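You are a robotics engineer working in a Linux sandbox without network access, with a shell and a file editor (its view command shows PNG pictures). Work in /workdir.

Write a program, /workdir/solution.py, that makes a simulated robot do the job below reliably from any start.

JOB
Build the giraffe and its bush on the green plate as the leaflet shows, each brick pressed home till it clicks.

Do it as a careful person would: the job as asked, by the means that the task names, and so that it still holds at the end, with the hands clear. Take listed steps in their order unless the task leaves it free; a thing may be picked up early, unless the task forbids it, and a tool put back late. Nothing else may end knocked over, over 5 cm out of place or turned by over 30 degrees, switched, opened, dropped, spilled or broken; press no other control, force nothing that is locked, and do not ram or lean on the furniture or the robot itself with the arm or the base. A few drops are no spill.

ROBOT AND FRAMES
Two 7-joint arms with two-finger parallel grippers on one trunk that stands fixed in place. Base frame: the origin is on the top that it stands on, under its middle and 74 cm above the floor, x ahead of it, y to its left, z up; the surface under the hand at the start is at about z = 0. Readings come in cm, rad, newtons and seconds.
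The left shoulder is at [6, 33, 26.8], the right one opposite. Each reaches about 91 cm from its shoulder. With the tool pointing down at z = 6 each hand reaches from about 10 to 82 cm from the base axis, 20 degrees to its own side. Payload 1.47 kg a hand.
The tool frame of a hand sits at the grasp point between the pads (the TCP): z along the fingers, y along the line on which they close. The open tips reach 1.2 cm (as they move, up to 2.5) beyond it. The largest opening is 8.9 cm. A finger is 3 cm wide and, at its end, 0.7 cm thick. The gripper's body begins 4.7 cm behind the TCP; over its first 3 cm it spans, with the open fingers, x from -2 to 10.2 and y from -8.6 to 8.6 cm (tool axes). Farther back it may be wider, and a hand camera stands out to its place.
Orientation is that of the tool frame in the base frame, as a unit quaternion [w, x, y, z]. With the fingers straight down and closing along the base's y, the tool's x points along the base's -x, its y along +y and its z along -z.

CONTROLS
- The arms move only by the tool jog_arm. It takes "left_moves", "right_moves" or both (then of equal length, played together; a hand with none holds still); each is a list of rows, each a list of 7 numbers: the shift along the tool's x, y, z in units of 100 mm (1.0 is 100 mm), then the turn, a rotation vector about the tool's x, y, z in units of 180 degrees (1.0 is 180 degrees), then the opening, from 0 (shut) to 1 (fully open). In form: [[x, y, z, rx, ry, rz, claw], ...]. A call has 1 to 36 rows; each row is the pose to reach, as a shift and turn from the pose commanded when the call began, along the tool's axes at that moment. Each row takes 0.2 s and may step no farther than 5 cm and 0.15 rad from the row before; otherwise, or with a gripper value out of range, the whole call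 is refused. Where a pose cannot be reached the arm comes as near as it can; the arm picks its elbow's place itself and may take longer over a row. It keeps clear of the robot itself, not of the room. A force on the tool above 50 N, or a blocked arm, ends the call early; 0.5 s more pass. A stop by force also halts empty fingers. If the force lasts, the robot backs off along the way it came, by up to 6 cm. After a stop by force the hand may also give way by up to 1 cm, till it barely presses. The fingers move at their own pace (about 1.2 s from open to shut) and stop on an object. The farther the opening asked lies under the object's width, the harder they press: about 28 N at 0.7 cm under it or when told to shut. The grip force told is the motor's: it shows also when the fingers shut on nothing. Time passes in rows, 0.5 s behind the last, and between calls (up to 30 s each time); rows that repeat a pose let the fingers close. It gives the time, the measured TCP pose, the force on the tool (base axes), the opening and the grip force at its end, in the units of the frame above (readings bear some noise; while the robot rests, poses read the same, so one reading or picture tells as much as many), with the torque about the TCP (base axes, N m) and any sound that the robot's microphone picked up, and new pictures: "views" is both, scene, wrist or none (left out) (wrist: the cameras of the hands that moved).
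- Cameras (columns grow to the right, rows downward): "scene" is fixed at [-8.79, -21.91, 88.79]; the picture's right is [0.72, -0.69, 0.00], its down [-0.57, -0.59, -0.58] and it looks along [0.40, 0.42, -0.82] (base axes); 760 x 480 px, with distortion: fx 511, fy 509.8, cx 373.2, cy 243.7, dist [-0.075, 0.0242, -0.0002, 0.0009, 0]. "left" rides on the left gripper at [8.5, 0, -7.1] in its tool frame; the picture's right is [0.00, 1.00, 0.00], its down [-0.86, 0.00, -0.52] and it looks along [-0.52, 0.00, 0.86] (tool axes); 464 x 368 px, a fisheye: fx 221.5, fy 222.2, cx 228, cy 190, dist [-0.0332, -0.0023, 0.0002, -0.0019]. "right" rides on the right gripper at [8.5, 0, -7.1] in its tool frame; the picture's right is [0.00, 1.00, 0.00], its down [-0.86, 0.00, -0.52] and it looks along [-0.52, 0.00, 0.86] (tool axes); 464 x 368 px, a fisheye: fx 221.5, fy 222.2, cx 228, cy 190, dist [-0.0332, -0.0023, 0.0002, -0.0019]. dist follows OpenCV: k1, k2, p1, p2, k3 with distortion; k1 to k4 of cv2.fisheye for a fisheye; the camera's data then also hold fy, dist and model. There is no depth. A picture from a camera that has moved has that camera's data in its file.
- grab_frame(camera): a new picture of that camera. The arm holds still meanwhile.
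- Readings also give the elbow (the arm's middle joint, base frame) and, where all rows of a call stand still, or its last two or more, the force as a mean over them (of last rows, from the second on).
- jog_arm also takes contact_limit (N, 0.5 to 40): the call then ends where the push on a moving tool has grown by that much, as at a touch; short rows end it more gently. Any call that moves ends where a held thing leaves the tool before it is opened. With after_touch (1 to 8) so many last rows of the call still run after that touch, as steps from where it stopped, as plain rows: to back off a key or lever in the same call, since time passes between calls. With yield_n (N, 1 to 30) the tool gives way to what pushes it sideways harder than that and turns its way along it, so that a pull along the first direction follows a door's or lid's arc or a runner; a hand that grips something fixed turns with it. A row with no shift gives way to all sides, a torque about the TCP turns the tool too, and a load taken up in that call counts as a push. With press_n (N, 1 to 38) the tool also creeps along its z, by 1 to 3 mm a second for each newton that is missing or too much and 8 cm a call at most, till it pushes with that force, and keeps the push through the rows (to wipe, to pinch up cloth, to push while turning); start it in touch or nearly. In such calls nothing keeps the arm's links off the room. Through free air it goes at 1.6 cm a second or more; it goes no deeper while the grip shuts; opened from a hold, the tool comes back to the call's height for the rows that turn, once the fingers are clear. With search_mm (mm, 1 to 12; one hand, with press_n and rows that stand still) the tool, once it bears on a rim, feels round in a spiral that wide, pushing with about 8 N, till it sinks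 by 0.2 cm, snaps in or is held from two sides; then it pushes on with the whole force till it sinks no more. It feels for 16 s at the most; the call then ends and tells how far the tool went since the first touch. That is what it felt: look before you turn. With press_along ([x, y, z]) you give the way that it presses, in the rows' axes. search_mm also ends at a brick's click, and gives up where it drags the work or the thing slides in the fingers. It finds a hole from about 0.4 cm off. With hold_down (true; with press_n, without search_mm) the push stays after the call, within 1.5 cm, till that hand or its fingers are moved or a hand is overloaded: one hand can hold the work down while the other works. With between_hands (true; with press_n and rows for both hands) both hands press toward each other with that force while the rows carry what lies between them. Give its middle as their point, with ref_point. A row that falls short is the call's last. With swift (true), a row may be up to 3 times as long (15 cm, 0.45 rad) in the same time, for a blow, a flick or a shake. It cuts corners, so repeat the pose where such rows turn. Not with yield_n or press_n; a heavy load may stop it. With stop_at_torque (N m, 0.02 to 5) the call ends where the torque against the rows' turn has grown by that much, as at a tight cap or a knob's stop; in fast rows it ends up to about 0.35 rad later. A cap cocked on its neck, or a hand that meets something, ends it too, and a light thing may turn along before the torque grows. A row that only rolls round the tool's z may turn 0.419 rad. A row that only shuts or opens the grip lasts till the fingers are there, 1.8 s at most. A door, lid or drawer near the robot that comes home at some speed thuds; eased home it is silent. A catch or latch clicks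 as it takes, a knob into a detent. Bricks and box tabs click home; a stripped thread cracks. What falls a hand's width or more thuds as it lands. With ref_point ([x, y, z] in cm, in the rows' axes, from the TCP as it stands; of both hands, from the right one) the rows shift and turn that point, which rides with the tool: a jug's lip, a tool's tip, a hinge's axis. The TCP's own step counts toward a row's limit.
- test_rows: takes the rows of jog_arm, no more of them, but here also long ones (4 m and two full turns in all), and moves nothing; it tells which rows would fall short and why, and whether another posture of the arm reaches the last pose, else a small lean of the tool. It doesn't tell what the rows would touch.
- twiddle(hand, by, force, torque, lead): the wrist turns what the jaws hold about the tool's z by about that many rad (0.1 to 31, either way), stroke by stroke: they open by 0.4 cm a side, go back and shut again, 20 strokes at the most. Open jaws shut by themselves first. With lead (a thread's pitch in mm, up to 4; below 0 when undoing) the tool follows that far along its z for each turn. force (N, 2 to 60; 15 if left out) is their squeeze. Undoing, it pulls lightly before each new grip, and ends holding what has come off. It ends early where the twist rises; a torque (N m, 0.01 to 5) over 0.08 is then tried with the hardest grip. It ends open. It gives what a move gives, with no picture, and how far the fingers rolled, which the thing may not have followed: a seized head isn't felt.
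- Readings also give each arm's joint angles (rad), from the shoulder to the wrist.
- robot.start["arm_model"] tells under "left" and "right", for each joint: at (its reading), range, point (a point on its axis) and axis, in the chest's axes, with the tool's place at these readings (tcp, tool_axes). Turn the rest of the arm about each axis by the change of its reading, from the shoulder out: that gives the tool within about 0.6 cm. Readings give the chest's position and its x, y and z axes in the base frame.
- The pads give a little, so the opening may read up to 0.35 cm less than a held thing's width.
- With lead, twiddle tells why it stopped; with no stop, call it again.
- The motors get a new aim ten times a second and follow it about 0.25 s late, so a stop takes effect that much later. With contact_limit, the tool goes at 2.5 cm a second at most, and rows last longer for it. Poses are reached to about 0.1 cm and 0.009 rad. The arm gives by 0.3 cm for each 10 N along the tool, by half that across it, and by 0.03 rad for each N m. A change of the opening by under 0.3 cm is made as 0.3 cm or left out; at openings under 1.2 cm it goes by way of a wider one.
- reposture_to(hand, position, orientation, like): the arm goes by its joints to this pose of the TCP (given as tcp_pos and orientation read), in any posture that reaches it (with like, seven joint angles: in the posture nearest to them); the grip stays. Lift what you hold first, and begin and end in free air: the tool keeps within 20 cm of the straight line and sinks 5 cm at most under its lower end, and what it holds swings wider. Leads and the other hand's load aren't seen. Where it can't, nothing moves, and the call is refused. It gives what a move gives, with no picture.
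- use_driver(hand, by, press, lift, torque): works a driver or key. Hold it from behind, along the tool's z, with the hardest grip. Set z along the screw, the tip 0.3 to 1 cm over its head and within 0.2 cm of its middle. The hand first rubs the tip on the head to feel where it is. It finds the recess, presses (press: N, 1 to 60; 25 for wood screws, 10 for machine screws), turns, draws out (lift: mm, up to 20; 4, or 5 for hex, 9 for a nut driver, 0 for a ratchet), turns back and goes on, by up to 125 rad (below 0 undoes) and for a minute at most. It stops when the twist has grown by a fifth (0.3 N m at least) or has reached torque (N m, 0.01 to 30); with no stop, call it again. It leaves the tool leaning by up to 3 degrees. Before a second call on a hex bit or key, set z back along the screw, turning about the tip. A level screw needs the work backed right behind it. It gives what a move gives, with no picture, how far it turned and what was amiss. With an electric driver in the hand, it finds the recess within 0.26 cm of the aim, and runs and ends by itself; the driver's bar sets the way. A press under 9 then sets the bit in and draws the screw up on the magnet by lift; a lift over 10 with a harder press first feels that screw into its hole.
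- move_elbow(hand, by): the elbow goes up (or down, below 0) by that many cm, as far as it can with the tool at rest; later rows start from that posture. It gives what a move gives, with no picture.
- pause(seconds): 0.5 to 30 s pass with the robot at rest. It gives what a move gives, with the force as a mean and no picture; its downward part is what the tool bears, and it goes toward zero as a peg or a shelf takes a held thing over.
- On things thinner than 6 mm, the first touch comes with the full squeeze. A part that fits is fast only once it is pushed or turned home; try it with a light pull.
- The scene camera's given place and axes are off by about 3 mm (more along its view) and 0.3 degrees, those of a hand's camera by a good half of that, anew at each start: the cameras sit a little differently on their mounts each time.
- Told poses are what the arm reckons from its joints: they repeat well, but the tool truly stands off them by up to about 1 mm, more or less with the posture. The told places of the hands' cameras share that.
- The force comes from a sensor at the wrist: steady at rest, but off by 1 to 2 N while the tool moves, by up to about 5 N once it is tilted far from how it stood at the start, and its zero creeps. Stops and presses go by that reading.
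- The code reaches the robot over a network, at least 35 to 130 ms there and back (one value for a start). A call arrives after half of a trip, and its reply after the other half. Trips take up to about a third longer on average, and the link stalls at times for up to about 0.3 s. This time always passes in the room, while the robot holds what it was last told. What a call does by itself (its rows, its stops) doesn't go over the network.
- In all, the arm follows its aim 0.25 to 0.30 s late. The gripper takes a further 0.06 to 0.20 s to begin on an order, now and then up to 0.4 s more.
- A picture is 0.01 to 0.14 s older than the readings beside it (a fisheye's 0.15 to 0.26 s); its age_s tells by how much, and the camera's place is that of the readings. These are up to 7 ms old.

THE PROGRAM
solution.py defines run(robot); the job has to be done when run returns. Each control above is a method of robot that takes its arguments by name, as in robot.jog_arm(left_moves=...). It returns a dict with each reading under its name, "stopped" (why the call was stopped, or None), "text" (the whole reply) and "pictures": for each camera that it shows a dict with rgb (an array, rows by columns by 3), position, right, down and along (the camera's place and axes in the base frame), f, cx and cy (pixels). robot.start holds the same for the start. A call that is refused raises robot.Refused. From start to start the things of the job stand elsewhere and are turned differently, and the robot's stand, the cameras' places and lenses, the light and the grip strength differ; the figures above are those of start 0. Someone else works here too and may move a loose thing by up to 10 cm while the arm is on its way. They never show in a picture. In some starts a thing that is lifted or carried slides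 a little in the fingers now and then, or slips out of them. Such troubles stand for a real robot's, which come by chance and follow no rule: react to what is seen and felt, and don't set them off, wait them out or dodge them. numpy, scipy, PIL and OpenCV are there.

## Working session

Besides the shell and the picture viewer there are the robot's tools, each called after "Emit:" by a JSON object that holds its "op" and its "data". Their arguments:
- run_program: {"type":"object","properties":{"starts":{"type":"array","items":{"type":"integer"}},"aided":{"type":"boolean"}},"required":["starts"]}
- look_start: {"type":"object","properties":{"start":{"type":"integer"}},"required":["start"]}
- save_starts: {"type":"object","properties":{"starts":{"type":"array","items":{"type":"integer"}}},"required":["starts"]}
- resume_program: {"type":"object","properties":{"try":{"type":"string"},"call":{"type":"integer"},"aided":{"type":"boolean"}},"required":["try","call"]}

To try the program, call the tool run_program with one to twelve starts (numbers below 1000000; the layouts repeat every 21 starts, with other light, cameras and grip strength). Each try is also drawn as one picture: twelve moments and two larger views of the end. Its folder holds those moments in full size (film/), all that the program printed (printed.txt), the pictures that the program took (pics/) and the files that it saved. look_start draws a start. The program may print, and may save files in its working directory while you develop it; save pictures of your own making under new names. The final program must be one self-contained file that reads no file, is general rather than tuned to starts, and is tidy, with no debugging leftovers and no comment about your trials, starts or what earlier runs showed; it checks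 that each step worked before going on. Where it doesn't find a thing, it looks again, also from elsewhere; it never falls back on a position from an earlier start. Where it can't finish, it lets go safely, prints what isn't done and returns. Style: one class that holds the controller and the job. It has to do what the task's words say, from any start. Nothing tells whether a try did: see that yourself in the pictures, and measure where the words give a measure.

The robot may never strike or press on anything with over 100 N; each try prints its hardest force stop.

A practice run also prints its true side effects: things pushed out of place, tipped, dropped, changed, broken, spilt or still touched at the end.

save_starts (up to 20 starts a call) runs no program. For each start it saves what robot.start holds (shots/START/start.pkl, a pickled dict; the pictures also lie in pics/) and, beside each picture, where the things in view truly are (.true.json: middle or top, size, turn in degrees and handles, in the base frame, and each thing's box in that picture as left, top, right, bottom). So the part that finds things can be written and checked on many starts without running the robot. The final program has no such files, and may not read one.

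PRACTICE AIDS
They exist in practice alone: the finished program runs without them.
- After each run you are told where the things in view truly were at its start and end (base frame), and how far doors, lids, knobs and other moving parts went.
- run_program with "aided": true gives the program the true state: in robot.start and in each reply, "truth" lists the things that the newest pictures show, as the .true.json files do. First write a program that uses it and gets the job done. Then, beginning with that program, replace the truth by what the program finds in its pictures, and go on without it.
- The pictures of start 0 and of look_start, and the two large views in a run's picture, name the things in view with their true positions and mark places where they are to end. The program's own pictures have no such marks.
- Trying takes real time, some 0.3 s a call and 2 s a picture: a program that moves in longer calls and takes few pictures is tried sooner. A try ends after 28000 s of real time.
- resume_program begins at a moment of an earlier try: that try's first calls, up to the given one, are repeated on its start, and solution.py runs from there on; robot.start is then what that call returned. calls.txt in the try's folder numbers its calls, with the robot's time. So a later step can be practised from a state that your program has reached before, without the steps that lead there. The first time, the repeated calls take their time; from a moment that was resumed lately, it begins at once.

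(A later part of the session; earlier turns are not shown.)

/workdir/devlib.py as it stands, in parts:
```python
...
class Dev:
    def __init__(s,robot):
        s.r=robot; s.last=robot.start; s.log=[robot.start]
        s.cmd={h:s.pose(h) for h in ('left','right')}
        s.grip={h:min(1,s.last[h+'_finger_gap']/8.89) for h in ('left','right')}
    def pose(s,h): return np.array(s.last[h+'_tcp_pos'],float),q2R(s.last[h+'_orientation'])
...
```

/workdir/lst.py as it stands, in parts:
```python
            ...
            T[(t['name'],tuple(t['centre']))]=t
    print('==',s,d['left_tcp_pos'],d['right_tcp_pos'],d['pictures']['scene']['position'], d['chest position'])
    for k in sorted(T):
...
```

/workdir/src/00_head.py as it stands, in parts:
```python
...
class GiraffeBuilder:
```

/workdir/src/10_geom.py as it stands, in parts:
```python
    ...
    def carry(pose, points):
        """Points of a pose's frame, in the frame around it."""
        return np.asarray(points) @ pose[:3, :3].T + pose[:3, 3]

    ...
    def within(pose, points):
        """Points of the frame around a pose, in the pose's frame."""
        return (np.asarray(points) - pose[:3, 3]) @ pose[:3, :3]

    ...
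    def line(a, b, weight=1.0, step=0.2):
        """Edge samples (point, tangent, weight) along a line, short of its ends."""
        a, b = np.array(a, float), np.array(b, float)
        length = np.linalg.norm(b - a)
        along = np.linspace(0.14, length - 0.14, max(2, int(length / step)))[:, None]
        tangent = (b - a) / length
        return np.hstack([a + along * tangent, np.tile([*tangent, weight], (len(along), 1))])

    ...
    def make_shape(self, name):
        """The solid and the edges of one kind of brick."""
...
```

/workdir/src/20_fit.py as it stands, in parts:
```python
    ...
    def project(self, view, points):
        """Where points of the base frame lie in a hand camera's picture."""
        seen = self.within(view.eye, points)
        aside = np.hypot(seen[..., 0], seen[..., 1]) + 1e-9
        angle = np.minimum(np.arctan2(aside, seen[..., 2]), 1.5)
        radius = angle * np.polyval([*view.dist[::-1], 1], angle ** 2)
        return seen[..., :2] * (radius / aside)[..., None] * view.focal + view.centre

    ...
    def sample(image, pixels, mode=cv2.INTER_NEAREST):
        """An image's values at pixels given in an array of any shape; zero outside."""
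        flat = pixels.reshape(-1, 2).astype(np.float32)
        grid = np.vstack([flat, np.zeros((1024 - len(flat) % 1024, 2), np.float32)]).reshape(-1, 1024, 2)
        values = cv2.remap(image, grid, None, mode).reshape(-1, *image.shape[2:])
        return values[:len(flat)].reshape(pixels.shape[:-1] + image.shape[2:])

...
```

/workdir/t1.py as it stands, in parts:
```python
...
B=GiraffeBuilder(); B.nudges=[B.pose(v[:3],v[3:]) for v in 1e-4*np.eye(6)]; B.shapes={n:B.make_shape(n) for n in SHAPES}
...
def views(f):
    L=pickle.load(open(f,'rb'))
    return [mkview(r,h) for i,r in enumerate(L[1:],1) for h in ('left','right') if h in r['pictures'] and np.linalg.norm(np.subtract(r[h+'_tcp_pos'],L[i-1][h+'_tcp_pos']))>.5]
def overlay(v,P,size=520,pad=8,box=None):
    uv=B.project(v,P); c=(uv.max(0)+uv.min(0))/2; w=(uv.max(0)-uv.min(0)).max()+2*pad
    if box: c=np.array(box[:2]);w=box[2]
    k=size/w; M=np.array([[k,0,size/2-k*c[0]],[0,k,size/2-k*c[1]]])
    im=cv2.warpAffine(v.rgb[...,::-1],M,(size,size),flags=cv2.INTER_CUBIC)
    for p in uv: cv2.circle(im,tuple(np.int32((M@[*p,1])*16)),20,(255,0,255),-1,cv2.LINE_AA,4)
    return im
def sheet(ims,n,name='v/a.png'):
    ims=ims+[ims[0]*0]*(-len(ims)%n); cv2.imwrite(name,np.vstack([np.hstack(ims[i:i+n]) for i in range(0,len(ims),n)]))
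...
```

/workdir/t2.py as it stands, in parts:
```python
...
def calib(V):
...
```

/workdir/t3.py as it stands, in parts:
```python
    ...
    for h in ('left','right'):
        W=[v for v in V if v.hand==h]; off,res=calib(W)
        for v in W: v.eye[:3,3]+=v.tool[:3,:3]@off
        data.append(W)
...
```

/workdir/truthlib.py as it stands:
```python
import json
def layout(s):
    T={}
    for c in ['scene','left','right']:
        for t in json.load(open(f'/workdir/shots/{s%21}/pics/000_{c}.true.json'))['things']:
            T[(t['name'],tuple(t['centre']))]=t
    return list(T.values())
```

View /workdir/v/a.png

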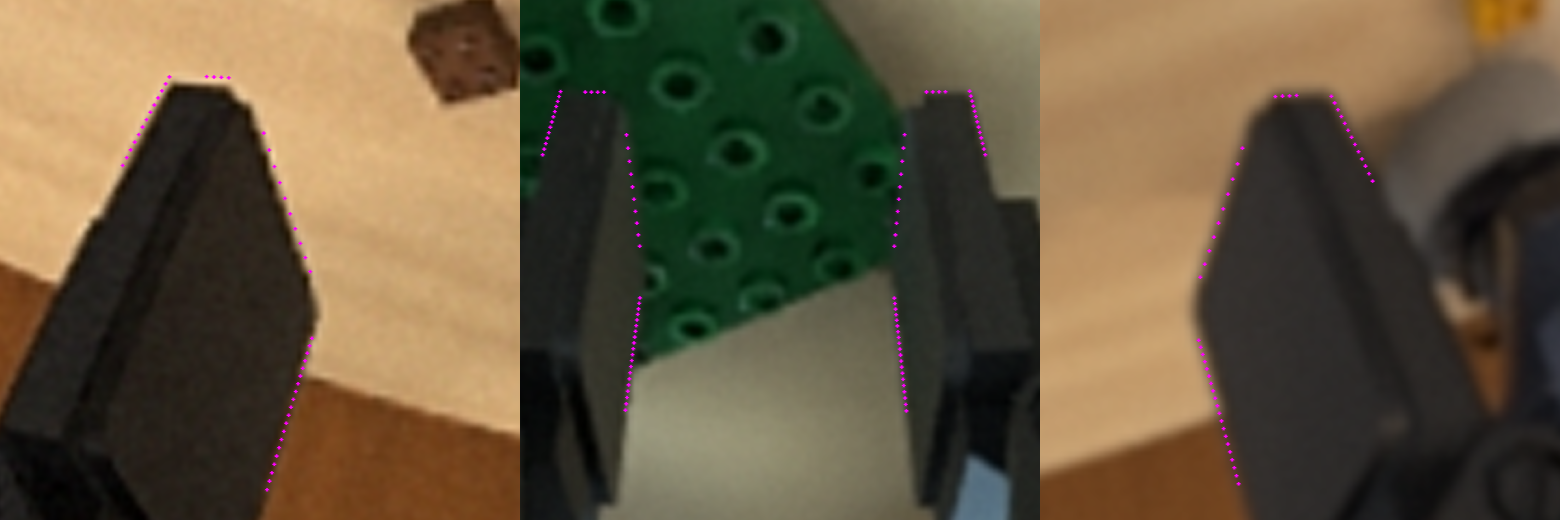

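```bash
cd /workdir && cat > t4.py <<'E'
from t1 import *
V=[v for v in views('runs/008_start5/log.pkl') if v.hand=='left']
for v in V:
    m=np.linalg.inv(v.tool)@v.eye; print(m[:3,3],np.degrees(Rotation.from_matrix(m[:3,:3]).as_euler('zyx')),v.gap,v.tool[:3,3],v.eye[:3,3])
g=[cv2.cvtColor(v.rgb,cv2.COLOR_RGB2GRAY).astype(np.float32) for v in V]
sheet([overlay(v,np.array([[0,0,-100.]]),box=(228,310,110),size=380) for v in V[:8]],4)
E
python t4.py
```

```text
[ 8.438 -0.067 -7.078] [ 90.    -31.227  -0.061] 8.88 [21.2  65.54 29.97] [24.73 73.23 37.02]
[ 8.37   0.011 -7.111] [ 89.887 -31.153  -0.09 ] 8.88 [39.86 45.28 29.97] [47.74 48.13 37.07]
[ 8.431  0.084 -7.12 ] [ 89.966 -31.139  -0.006] 8.88 [38.57 17.72 29.94] [46.18 14.09 37.06]
[ 8.534  0.089 -7.124] [ 89.992 -31.124  -0.065] 8.88 [21.18  0.38 29.92] [24.74 -7.39 37.03]
[ 8.476  0.116 -7.114] [ 89.987 -31.153  -0.023] 3.23 [23.24 18.45 13.98] [29.64 12.9  21.1 ]
[ 8.492  0.089 -7.114] [ 90.009 -31.181  -0.042] 3.23 [23.17 18.4   6.97] [29.6  12.86 14.09]
[ 8.601  0.056 -7.095] [ 90.06  -31.131   0.138] 3.23 [27.27 18.9   8.97] [22.17 11.99 16.08]
[ 8.391 -0.024 -7.127] [ 89.932 -31.147  -0.068] 3.23 [23.4  14.32  8.94] [29.26 20.31 16.08]
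[ 8.473  0.093 -7.078] [ 89.951 -31.08   -0.105] 3.23 [28.7   3.28 11.99] [33.74 -3.54 19.06]
```

View /workdir/v/a.png

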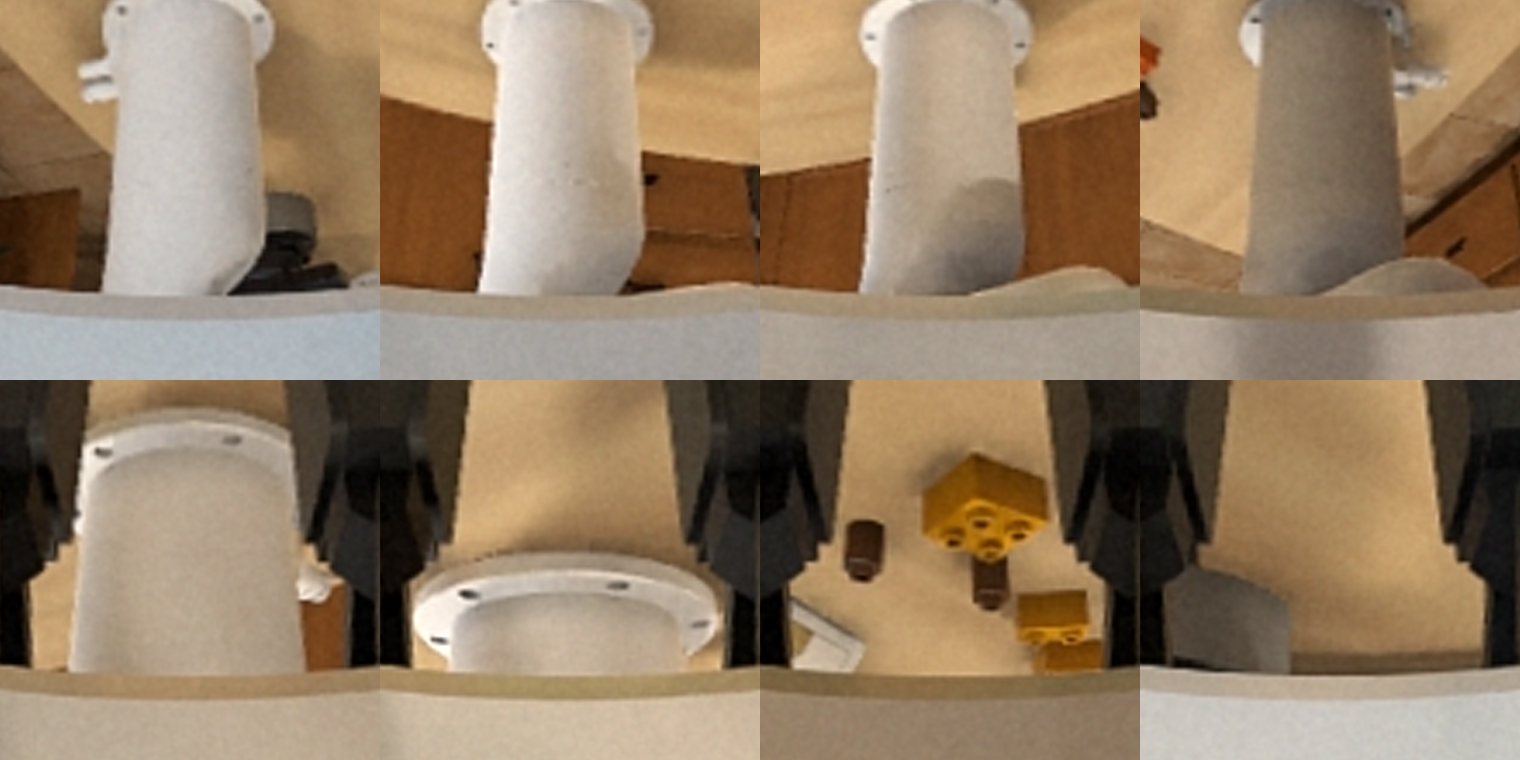

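```bash
cd /workdir && cat > t4.py <<'E'
from t2 import *
import t2
MOUNT=np.eye(4); MOUNT[:3,:3]=Rotation.from_euler('zyx',[90,-31.15,0],degrees=True).as_matrix(); MOUNT[:3,3]=[8.5,0,-7.1]
for s in (5,8,19,20):
    t2.s=s; V=views(f'runs/008_start{s}/log.pkl')
    for h in ('left','right'):
        W=[v for v in V if v.hand==h]; a=calib(W)
        for v in W: v.eye=v.tool@MOUNT
        print(s,h,a,calib(W))
print(MOUNT)
E
python t4.py
python - <<'E'
s=open('t3.py').read()
s=s.replace("data=[]","MOUNT=np.eye(4); MOUNT[:3,:3]=Rotation.from_euler('zyx',[90,-31.15,0],degrees=True).as_matrix(); MOUNT[:3,3]=[8.5,0,-7.1]\ndata=[]").replace("off,res=calib(W)\n        for v in W: v.eye[:3,3]+=v.tool[:3,:3]@off","off,res=calib(W)\n        for v in W: v.eye=v.tool@B.pose(off)@MOUNT")
open('t3.py','w').write(s)
E
python t3.py | tail -18
```

```text
5 left (array([-0.256,  0.043,  0.299]), np.float64(0.018765036892844977)) (array([-0.258,  0.042,  0.286]), np.float64(0.0245718017178298))
5 right (array([-0.007, -0.059, -0.214]), np.float64(0.006368815752168189)) (array([-0.003, -0.067, -0.284]), np.float64(0.028721437613608458))
8 left (array([ 0.166,  0.106, -0.553]), np.float64(0.03734302650376076)) (array([ 0.168,  0.108, -0.519]), np.float64(0.027596395374107074))
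8 right (array([-0.064,  0.198, -0.129]), np.float64(0.07943915748332761)) (array([-0.063,  0.179, -0.135]), np.float64(0.0481580797712276))
19 left (array([-0.197,  0.074, -0.023]), np.float64(0.059416154067978996)) (array([-0.192,  0.059, -0.017]), np.float64(0.0461630204186496))
19 right (array([0.031, 0.021, 0.317]), np.float64(0.03710456757972447)) (array([0.05 , 0.032, 0.282]), np.float64(0.035126720059143746))
20 left (array([ 0.201,  0.027, -0.282]), np.float64(0.06595839088674635)) (array([ 0.2  ,  0.012, -0.274]), np.float64(0.0873334944051139))
20 right (array([ 0.045, -0.192, -0.259]), np.float64(0.041812894987021565)) (array([ 0.044, -0.204, -0.294]), np.float64(0.03490469035955002))
[[ 0.    -0.856 -0.517  8.5  ]
 [ 1.     0.     0.     0.   ]
 [ 0.    -0.517  0.856 -7.1  ]
 [ 0.     0.     0.     1.   ]]
[ 1.599 -0.208  0.678  0.018  1.458 -0.312  1.578] [0.137 0.086 0.127 0.129 0.16  0.163 0.149 0.11 ]
[ 1.599 -0.208  0.678  0.018  1.458 -0.313  1.578] [0.134 0.086 0.126 0.129 0.162 0.159 0.147 0.11 ]
[[-0.003  0.     0.03 ]
 [ 0.003  0.02   0.096]
 [ 0.013  0.023 -0.046]
 [-0.04   0.038  0.038]
 [ 0.005  0.002 -0.053]
 [ 0.04   0.024 -0.016]
 [ 0.006 -0.017 -0.112]
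 [-0.025 -0.03   0.063]]
[-0.005  0.002  0.003] [0.002 0.001 0.004] [ 0.016 -0.    -0.019] [0.006 0.001 0.009] 0.7850466221964731
[ 0.002  0.004 -0.003] [0.002 0.001 0.002] [-0.006 -0.003  0.013] [0.003 0.001 0.017] 0.817555212328893
[ 0.005  0.003 -0.012] [0.003 0.001 0.002] [-0.018 -0.001  0.034] [0.008 0.002 0.014] 0.7982405726494838
[ 0.005  0.004 -0.009] [0.002 0.001 0.002] [-0.031 -0.002  0.041] [0.011 0.003 0.018] 0.6911033612335804
[-0.004  0.     0.008] [0.001 0.002 0.003] [ 0.021  0.001 -0.038] [0.003 0.001 0.014] 0.7963674246780925
[-0.005  0.002  0.007] [0.003 0.001 0.002] [ 0.02  -0.001 -0.021] [0.004 0.002 0.016] 0.8537280870438286
[-0.003  0.003 -0.005] [0.019 0.005 0.004] [ 0.006 -0.002  0.   ] [0.01  0.001 0.009] 0.7958866596780161
[ 0.006  0.001 -0.009] [0.003 0.001 0.002] [-0.017 -0.001  0.018] [0.003 0.002 0.009] 0.8881170017282749
```

```bash
cd /workdir && cat > src/15_view.py <<'E'
    # -------------------------------------------------- gripper and hand camera

    @staticmethod
    def tip(gap):
        """How far the finger tips reach beyond the TCP at this opening."""
        return np.sqrt(5.5 ** 2 - (gap / 2 - 0.9) ** 2) - 3.0

    def gripper_boxes(self, gap):
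        """Low and high corners, in the tool frame, of boxes round the fingers and then the body."""
        tip, inner = self.tip(gap), gap / 2
        finger = np.array([[[-1.6, inner, tip - 2.0], [1.6, inner + 0.7, tip]],
                           [[-1.6, inner, -4.7], [1.6, inner + 1.3, tip - 2.0]],
                           [[-1.9, inner, -4.7], [1.9, inner + 2.0, tip - 3.9]],
                           [[-1.9, inner, -4.7], [1.9, min(inner + 4.3, 8.6), tip - 5.0]]])
        span = min(max(inner + 4.3, 6.4), 8.6)
        body = [[[-2.2, -span, -8.0], [2.2, span, -4.7]], [[0, -3.5, -11.0], [11.0, 3.5, -4.7]],
                [[-5.0, -6.0, -32.0], [5.0, 6.0, -7.7]]]
        return np.vstack([finger, np.sort(finger * [1, -1, 1], axis=1), body])

    @staticmethod
    def box_corners(boxes):
        return np.array([list(product(*box.T)) for box in boxes])

    def finger_edges(self, gap):
        """The outline of the finger ends as the hand's camera sees it."""
        tip, edges = self.tip(gap) - 0.21, []
        for side in (-1, 1):
            pad, back = side * (gap / 2 + 0.02), side * (gap / 2 + 0.7)
            edges += [self.line((-1.46, pad, tip - 0.3), (-1.46, pad, tip - 2.4)),
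                      self.line((-1.1, pad, tip), (1.0, pad, tip)),
                      self.line((1.6, back, tip - 0.2), (1.6, back, tip - 1.6)),
                      self.line((1.58, pad + side * 0.08, tip - 0.1), (1.58, back - side * 0.1, tip - 0.1), 2, 0.12)]
        return np.vstack(edges)

    @staticmethod
    def told_tool(reply, hand):
        """The tool's pose in a reply."""
        w, x, y, z = reply[hand + "_orientation"]
        tool = np.eye(4)
        tool[:3, :3], tool[:3, 3] = Rotation.from_quat([x, y, z, w]).as_matrix(), reply[hand + "_tcp_pos"]
        return tool

    def make_view(self, reply, hand):
        """A hand camera's picture with its geometry and the part of it that the gripper leaves clear."""
        picture, tool = reply["pictures"][hand], self.told_tool(reply, hand)
        if hand not in self.mounts:
            axes = Rotation.from_matrix(np.c_[picture["right"], picture["down"], picture["along"]])
            self.mounts[hand] = np.linalg.inv(tool) @ self.pose(picture["position"], axes.as_rotvec())
        rgb = np.asarray(picture["rgb"], np.float32)
        view = Record(hand=hand, tool=tool, eye=tool @ self.mounts[hand], gap=reply[hand + "_finger_gap"], rgb=rgb,
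                      smooth=cv2.GaussianBlur(rgb, (0, 0), 0.6), dist=np.array(picture["dist"]),
                      focal=np.array([picture["f"], picture["fy"]]), centre=np.array([picture["cx"], picture["cy"]]))
        covered = np.ones(rgb.shape[:2], np.uint8)
        covered[2:int(self.project(view, self.carry(tool, [1.9, 0, -4.4]))[1]), 2:-2] = 0
        for corners in self.box_corners(self.gripper_boxes(view.gap)[:8]):
            self.paint(covered, self.project(view, self.carry(tool, corners)))
        view.clear = 1 - cv2.dilate(covered, np.ones((3, 3), np.uint8))
        return view

    @staticmethod
    def paint(mask, pixels, value=1):
        """Fills the convex hull of these pixels."""
        cv2.fillConvexPoly(mask, cv2.convexHull(np.int32(np.round(pixels * 16))), value, cv2.LINE_8, 4)
        return mask

    def calibrate(self, hand, replies):
        """Corrects where the camera sits on the hand, from how the fingers lie in its pictures."""
        fits = []
        for reply in replies:
            view = self.make_view(reply, hand)
            edges = self.finger_edges(view.gap)
            for depth in (-0.5, 0, 0.5):
                fit = self.fit(view, view.tool @ self.pose([0, 0, depth]), lambda pose: edges,
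                               [0.5] * 3 + [1e-4] * 3, (8, 6, 4, 2.5, 1.5, 1.5))
                fits.append((fit.score, self.within(view.tool, fit.pose[:3, 3])))
        best = max(score for score, _ in fits)
        self.mounts[hand][:3, 3] -= np.median([shift for score, shift in fits if score > best - 0.1], axis=0)

E
cat > h.py <<'E'
import pickle,glob,time,sys
exec(''.join(open(f).read() for f in sorted(glob.glob('src/[0-4]*.py'))))
np.set_printoptions(precision=3,suppress=True,linewidth=200)
def builder():
    B=GiraffeBuilder.__new__(GiraffeBuilder); B.nudges=[B.pose(v[:3],v[3:]) for v in 1e-4*np.eye(6)]; B.shapes={n:B.make_shape(n) for n in SHAPES}; B.mounts={}
    return B
def load(f):
    L=pickle.load(open(f,'rb')); B=builder()
    R=[(r,h) for i,r in enumerate(L[1:],1) for h in ('left','right') if h in r['pictures'] and np.linalg.norm(np.subtract(r[h+'_tcp_pos'],L[i-1][h+'_tcp_pos']))>.5]
    for h in ('left','right'):
        W=[r for r,k in R if k==h and r[h+'_finger_gap']>8][:4]
        if W: B.calibrate(h,W)
    V=[]
    for r,h in R: V.append(B.make_view(r,h)); V[-1].truth=r.get('truth')
    return B,V
def overlay(B,v,P,size=520,pad=8,box=None,r=20):
    uv=B.project(v,P); c=(uv.max(0)+uv.min(0))/2; w=(uv.max(0)-uv.min(0)).max()+2*pad
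    if box: c=np.array(box[:2]);w=box[2]
    k=size/w; M=np.array([[k,0,size/2-k*c[0]],[0,k,size/2-k*c[1]]])
    im=cv2.warpAffine(v.rgb[...,::-1].astype(np.uint8),M,(size,size),flags=cv2.INTER_CUBIC)
    for p in uv: cv2.circle(im,tuple(np.int32((M@[*p,1])*16)),r,(255,0,255),-1,cv2.LINE_AA,4)
    return im
def sheet(ims,n,name='v/a.png'):
    ims=ims+[ims[0]*0]*(-len(ims)%n); cv2.imwrite(name,np.vstack([np.hstack(ims[i:i+n]) for i in range(0,len(ims),n)]))
def bgr(v): return v.rgb[...,::-1].astype(np.uint8).copy()
def outline(im,m,c=(255,0,255)):
    cv2.drawContours(im,cv2.findContours(m.astype(np.uint8),cv2.RETR_LIST,cv2.CHAIN_APPROX_NONE)[0],-1,c,1); return im
E
cat > t4.py <<'E'
from h import *
ims=[]
for s,I in ((5,(1,2,5)),(19,(2,3,10)),(20,(1,7,11))):
    B,V=load(f'runs/008_start{s}/log.pkl'); print(s,[B.mounts[h][:3,3] for h in B.mounts])
    for i in I: ims.append(outline(bgr(V[i]),V[i].clear))
sheet(ims,3)
E
python t4.py
```

```text
5 [array([ 8.267,  0.032, -6.825]), array([ 8.486, -0.101, -7.42 ])]
19 [array([ 8.31 ,  0.068, -7.085]), array([ 8.497, -0.002, -6.784])]
20 [array([ 8.699,  0.057, -7.279]), array([ 8.577, -0.18 , -7.41 ])]
```

View /workdir/v/a.png

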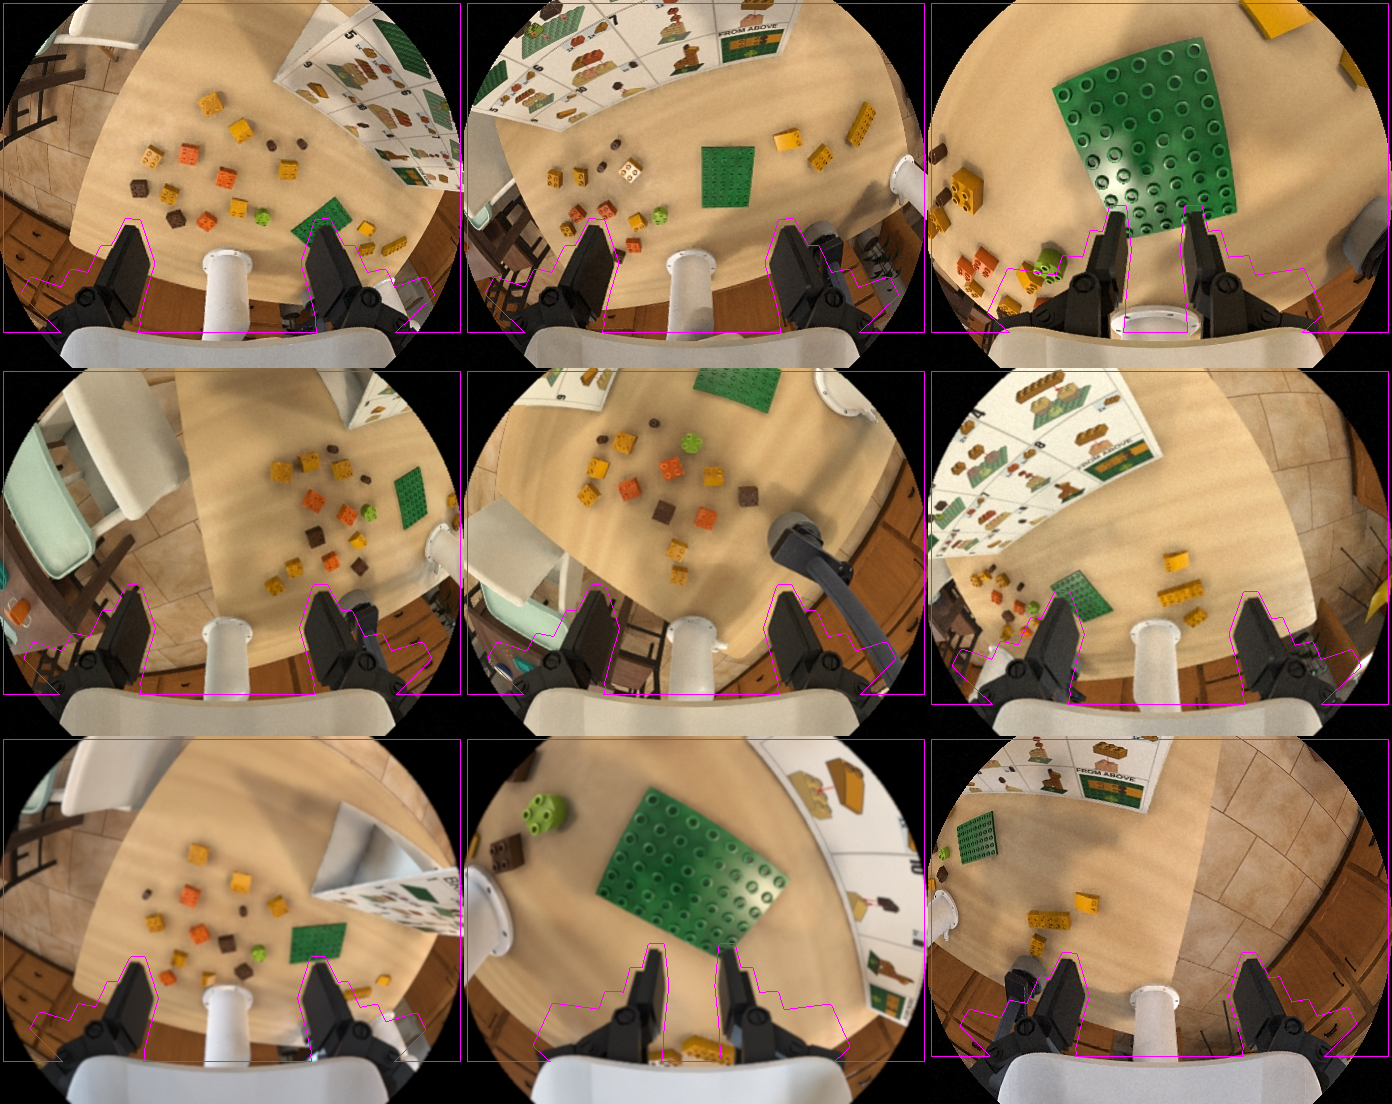

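```bash
cd /workdir && python - <<'E'
import pickle
L=pickle.load(open('runs/008_start5/log.pkl','rb'))
for t in L[2]['truth']: print({k:v for k,v in t.items()})
from truthlib import *
print(sorted(set(t['name'] for s in range(21) for t in layout(s))))
import numpy as np
for s in range(21):
    print(s,[ (t['centre'],t.get('yaw'),t.get('size')) for t in layout(s) if 'leaf' in t['name']], [t['centre'][2] for t in layout(s) if 'plate' in t['name']])
E
```

```text
{'name': 'green base plate', 'centre': [25.5, 16.5, 0.5], 'size': [12.8, 9.6, 1.1], 'yaw': -23.0, 'tilt': 0, 'foot_top_z': [0.0, 1.1]}
{'name': 'brown two-by-two brick', 'centre': [16.6, 48.5, 1.2], 'size': [3.2, 3.2, 2.3], 'yaw': -51.0, 'tilt': 0, 'foot_top_z': [0.0, 2.3]}
{'name': 'brown two-by-two brick', 'centre': [21.3, 57.4, 1.2], 'size': [3.2, 3.2, 2.3], 'yaw': -71.0, 'tilt': 0, 'foot_top_z': [0.0, 2.3]}
{'name': 'light green round brick', 'centre': [23.6, 31.8, 1.2], 'size': [3.2, 3.2, 2.3], 'yaw': 176.0, 'tilt': 0, 'foot_top_z': [0.0, 2.3]}
{'name': 'yellow two-by-two brick', 'centre': [35.1, 31.8, 1.2], 'size': [3.2, 3.2, 2.3], 'yaw': -160.0, 'tilt': 0, 'foot_top_z': [0.0, 2.3]}
{'name': 'yellow two-by-two brick', 'centre': [41.3, 48.8, 1.2], 'size': [3.2, 3.2, 2.3], 'yaw': 137.0, 'tilt': 0, 'foot_top_z': [0.0, 2.3]}
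{'name': 'yellow two-by-six brick', 'centre': [26.2, -15.0, 1.2], 'size': [9.6, 3.2, 2.3], 'yaw': -48.0, 'tilt': 0, 'foot_top_z': [0.0, 2.3]}
{'name': 'yellow two-by-two sloped brick', 'centre': [38.7, 42.6, 1.2], 'size': [3.2, 3.2, 2.3], 'yaw': 55.0, 'tilt': 0, 'foot_top_z': [0.0, 2.3]}
{'name': 'orange two-by-two brick', 'centre': [31.6, 49.6, 1.2], 'size': [3.2, 3.2, 2.3], 'yaw': -173.0, 'tilt': 0, 'foot_top_z': [0.0, 2.3]}
{'name': 'yellow two-by-two brick', 'centre': [22.1, 51.1, 1.2], 'size': [3.2, 3.2, 2.3], 'yaw': -97.0, 'tilt': 0, 'foot_top_z': [0.0, 2.3]}
{'name': 'yellow two-by-two sloped brick', 'centre': [24.0, 37.3, 1.2], 'size': [3.2, 3.2, 2.3], 'yaw': 6.0, 'tilt': 0, 'foot_top_z': [0.0, 2.3]}
{'name': 'orange two-by-two brick', 'centre': [29.5, 41.9, 1.2], 'size': [3.2, 3.2, 2.3], 'yaw': -87.0, 'tilt': 0, 'foot_top_z': [0.0, 2.3]}
{'name': 'yellow two-by-two brick', 'centre': [28.9, 56.0, 1.2], 'size': [3.2, 3.2, 2.3], 'yaw': 164.0, 'tilt': 0, 'foot_top_z': [0.0, 2.3]}
{'name': 'orange two-by-two brick', 'centre': [18.4, 42.1, 1.2], 'size': [3.2, 3.2, 2.3], 'yaw': 68.0, 'tilt': 0, 'foot_top_z': [0.0, 2.3]}
{'name': 'yellow two-by-three brick', 'centre': [22.6, -2.9, 1.2], 'size': [4.8, 3.2, 2.3], 'yaw': -63.0, 'tilt': 0, 'foot_top_z': [0.0, 2.3]}
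{'name': 'yellow two-by-three sloped brick', 'centre': [28.7, 3.3, 1.2], 'size': [4.8, 3.2, 2.3], 'yaw': 89.0, 'tilt': 0, 'foot_top_z': [0.0, 2.3]}
['brown two-by-two brick', 'green base plate', 'light green round brick', 'orange two-by-two brick', 'yellow two-by-six brick', 'yellow two-by-three brick', 'yellow two-by-three sloped brick', 'yellow two-by-two brick', 'yellow two-by-two sloped brick']
0 [] [0.5]
1 [] [0.5]
2 [] [0.5]
3 [] [0.5]
4 [] [0.5]
5 [] [0.5]
6 [] [0.5]
7 [] [0.5]
8 [] [0.5]
9 [] [0.5]
10 [] [0.5]
11 [] [0.5]
12 [] [0.5]
13 [] [0.5]
14 [] [0.5]
15 [] [0.5]
16 [] [0.5]
17 [] [0.5]
18 [] [0.5]
19 [] [0.5]
20 [] [0.5]
```

```bash
cd /workdir && python - <<'E'
s=open('src/15_view.py').read()
s=s.replace("""        covered = np.ones(rgb.shape[:2], np.uint8)
        covered[2:int(self.project(view, self.carry(tool, [1.9, 0, -4.4]))[1]), 2:-2] = 0
""","""        covered = np.ones(rgb.shape[:2], np.uint8)
        cv2.circle(covered, tuple(np.int32(view.centre)), int(view.focal[0]), 0, -1)
        covered[:2] = covered[int(self.project(view, self.carry(tool, [1.9, 0, -4.4]))[1]):] = 1
""")
open('src/15_view.py','w').write(s)
s=open('h.py').read()
s+='''
from truthlib import layout
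def kind(n):
    c='lime' if 'light' in n else n.split()[0]
    k='plate' if 'plate' in n else ('2x2 round' if c=='lime' else '1x1 round') if 'round' in n else {'two':'2x2','three':'2x3','six':'2x6'}[n.split()[1].split('-')[2]]+(' slope' if 'slope' in n else '')
    return c,k
def tpose(B,t): return B.pose([*t['centre'][:2],t['foot_top_z'][0]],[0,0,np.radians(t['yaw'])])
def startview(s):
    r=pickle.load(open(f'shots/{s}/start.pkl','rb')); B=builder(); B.calibrate('right',[r]); v=B.make_view(r,'right'); v.truth=layout(s); return B,v
'''
open('h.py','w').write(s)
E
cat > t4.py <<'E'
from h import *
import os
D=[]
for s in sorted(map(int,os.listdir('shots'))): D.append(startview(s))
for s in (5,8,19,20):
    B,V=load(f'runs/008_start{s}/log.pkl'); D+=[(B,v) for v in V]
print(np.array([B.mounts['right'][:3,3] for B,v in D[:26]]).T)
cols={'yellow':(0,220,255),'orange':(0,100,255),'brown':(40,60,110),'lime':(60,255,150),'green':(0,140,0),'table':(200,200,200)}
im=np.zeros((700,1400,3),np.uint8); med={c:[] for c in cols}
for B,v in D:
    g=np.stack(np.meshgrid(np.arange(10,42,1.),np.arange(-30,30,1.),0),-1).reshape(-1,3); uv=B.project(v,g); ok=B.sample(v.clear,uv)>0
    if ok.sum()<50: continue
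    L=np.log(v.smooth+6); T=np.median(B.sample(L,uv[ok]),0); L=L-T
    def add(c,P):
        if len(P)<10: return
        P=P[np.random.choice(len(P),40)]
        F=np.c_[P[:,1]-P[:,0],P[:,2]-P[:,1],P[:,0]]
        med[c].append(np.median(F,0))
        for a,b,l in F:
            cv2.circle(im,(int(300+a*250),int(200-b*250)),0,cols[c]); cv2.circle(im,(int(1150+l*200),int(200-b*250)),0,cols[c])
    add('table',B.sample(L,uv[ok])); med['table'][-1]=np.exp(T)
    for t in v.truth or []:
        c,k=kind(t['name']); m=B.paint(np.zeros_like(v.clear),B.project(v,B.carry(tpose(B,t),B.shapes[k].corners)))
        if (m&v.clear).sum()<m.sum()*.9: continue
        add(c,L[cv2.erode(m,np.ones((3,3),np.uint8))>0])
for c in cols: print(c,len(med[c]),*np.percentile(med[c],[1,10,50,90,99],axis=0).T)
for k in np.arange(-2,2,.5): im[int(200-k*250)%700,::5]=255; im[::5,int(300+k*250)%700]=255 ; im[::5,int(1150+k*200)%1400]=255
cv2.imwrite('v/a.png',im)
E
python t4.py
```

```text
[[ 8.448  8.675  8.694  8.563  8.374  8.493  8.545  8.45   8.482  8.37   8.788  8.467  8.676  8.536  8.264  8.435  8.574  8.914  8.408  8.509  8.565  8.326  8.419  8.547  8.543  8.543]
 [-0.076 -0.082  0.148  0.151 -0.055 -0.077 -0.008  0.088  0.162 -0.083  0.103  0.194  0.208  0.036  0.096  0.041  0.016  0.03  -0.006 -0.012 -0.173  0.1    0.106  0.223 -0.004  0.035]
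 [-7.079 -7.397 -7.375 -7.298 -6.882 -7.412 -7.449 -7.267 -7.248 -6.852 -7.467 -7.07  -7.506 -7.241 -6.858 -7.451 -7.178 -7.469 -7.409 -6.757 -7.408 -7.119 -7.542 -7.25  -7.165 -7.286]]Traceback (most recent call last):
  File "/workdir/t4.py", line 23, in <module>
    c,k=kind(t['name']); m=B.paint(np.zeros_like(v.clear),B.project(v,B.carry(tpose(B,t),B.shapes[k].corners)))
        ~~~~^^^^^^^^^^^
  File "/workdir/h.py", line 32, in kind
    k='plate' if 'plate' in n else ('2x2 round' if c=='lime' else '1x1 round') if 'round' in n else {'two':'2x2','three':'2x3','six':'2x6'}[n.split()[1].split('-')[2]]+(' slope' if 'slope' in n else '')
                                                                                                                                            ~~~~~~~~~~~~~~~~~~~~~~~^^^
IndexError: list index out of range
```

View /workdir/v/a.png

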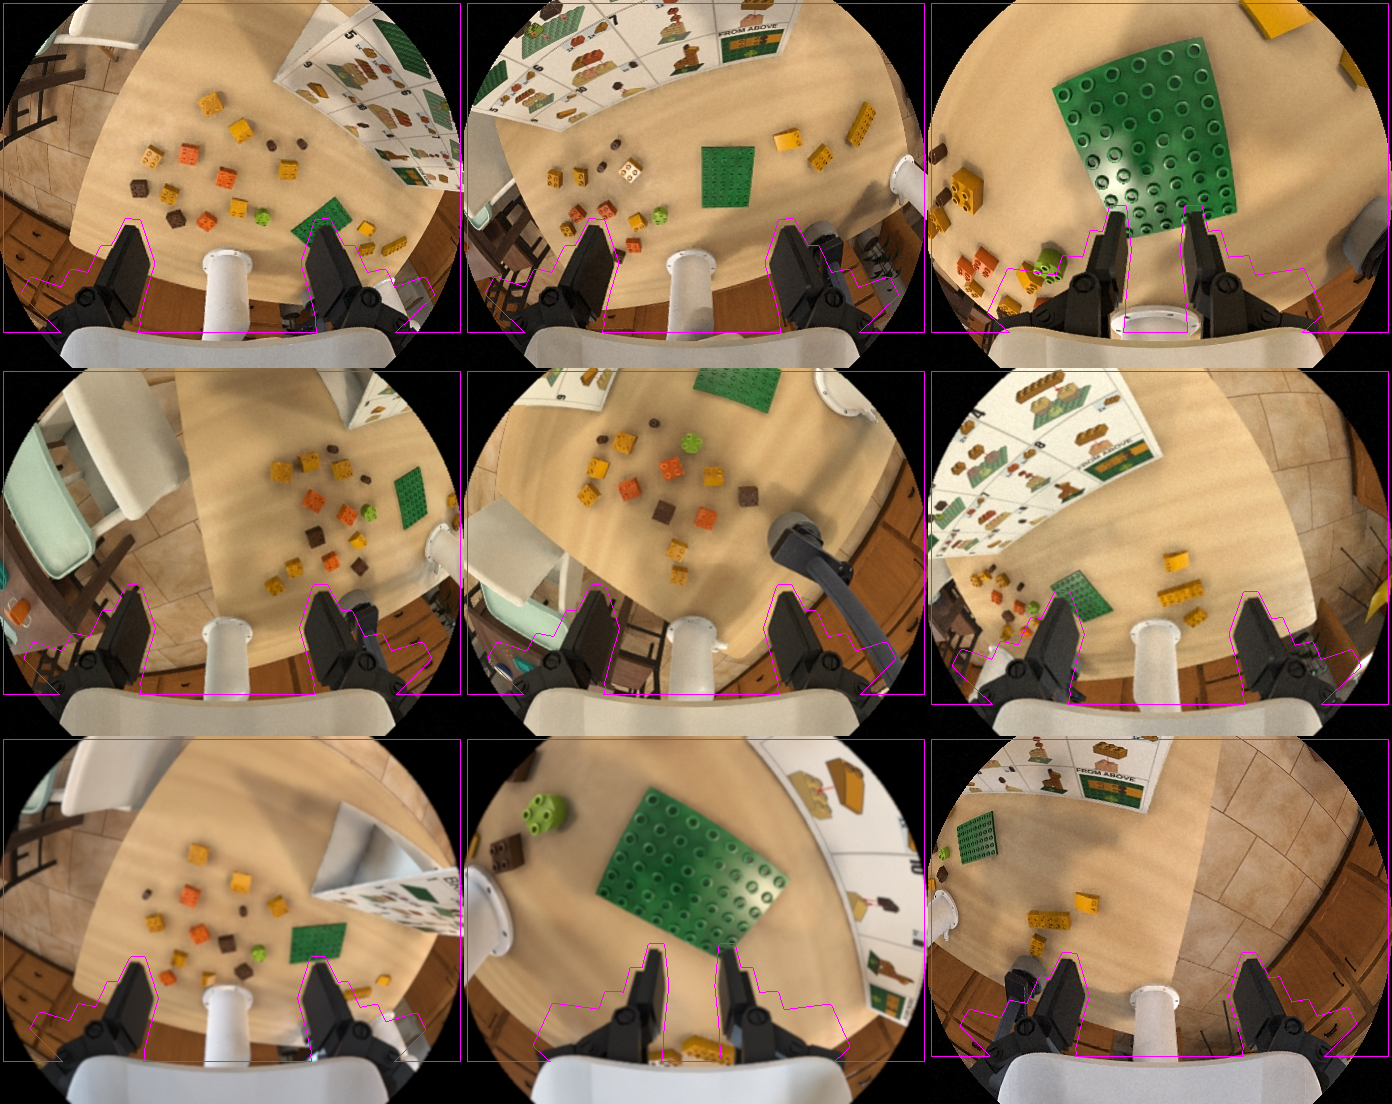

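```bash
cd /workdir && python - <<'E'
import pickle
seen=set()
for s in (5,8,19,20):
  for r in pickle.load(open(f'runs/008_start{s}/log.pkl','rb')):
    for t in r.get('truth',[]):
        if 'two-by' not in t['name'] and 'plate' not in t['name'] and 'light' not in t['name'] and (s,str(t)) not in seen: seen.add((s,str(t))); print(s,t)
E
sed -i "s/        c,k=kind(t\['name'\]); m=/        if 'brick' not in t['name'] and 'plate' not in t['name']: continue\n        c,k=kind(t['name']); m=/" t4.py; python t4.py | tail -6
```

```text
19 {'name': 'brown round brick', 'centre': [38.7, -1.9, 1.2], 'size': [1.6, 1.6, 2.3], 'yaw': -5.0, 'tilt': 0, 'foot_top_z': [0.0, 2.3]}
20 {'name': 'brown round brick', 'centre': [31.2, 39.2, 1.2], 'size': [1.6, 1.6, 2.3], 'yaw': 148.0, 'tilt': 0, 'foot_top_z': [0.0, 2.3]}
20 {'name': 'brown round brick', 'centre': [28.4, 57.3, 1.2], 'size': [1.6, 1.6, 2.3], 'yaw': 152.0, 'tilt': 0, 'foot_top_z': [0.0, 2.3]}
20 {'name': 'giraffe leaflet', 'centre': [51.1, 8.7, 13.3], 'size': [42.0, 19.3, 26.5], 'yaw': -82.0, 'tilt': 0, 'foot_top_z': [0.0, 26.5]}
yellow 369 [-0.27  -0.227 -0.187 -0.143 -0.077] [-1.852 -1.47  -1.013 -0.605 -0.165] [-0.529 -0.381 -0.133  0.101  0.244]
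orange 116 [-0.577 -0.556 -0.504 -0.412 -0.196] [-0.819 -0.722 -0.483 -0.19   0.078] [-0.591 -0.406 -0.101  0.123  0.189]
brown 62 [-0.36  -0.228 -0.168 -0.111 -0.062] [-0.4   -0.165 -0.04   0.043  0.074] [-1.202 -1.063 -0.803 -0.616 -0.457]
lime 61 [0.197 0.255 0.298 0.331 0.386] [-0.917 -0.814 -0.603 -0.273 -0.055] [-0.787 -0.667 -0.425 -0.209  0.123]
green 76 [0.368 0.547 0.906 1.002 1.099] [-0.369 -0.318 -0.273 -0.122  0.031] [-1.954 -1.656 -1.365 -1.014 -0.737]
table 98 [144.822 161.324 186.885 204.929 214.59 ] [114.841 138.869 153.866 170.434 176.14 ] [ 85.848  96.661 111.563 124.378 142.46 ]
```

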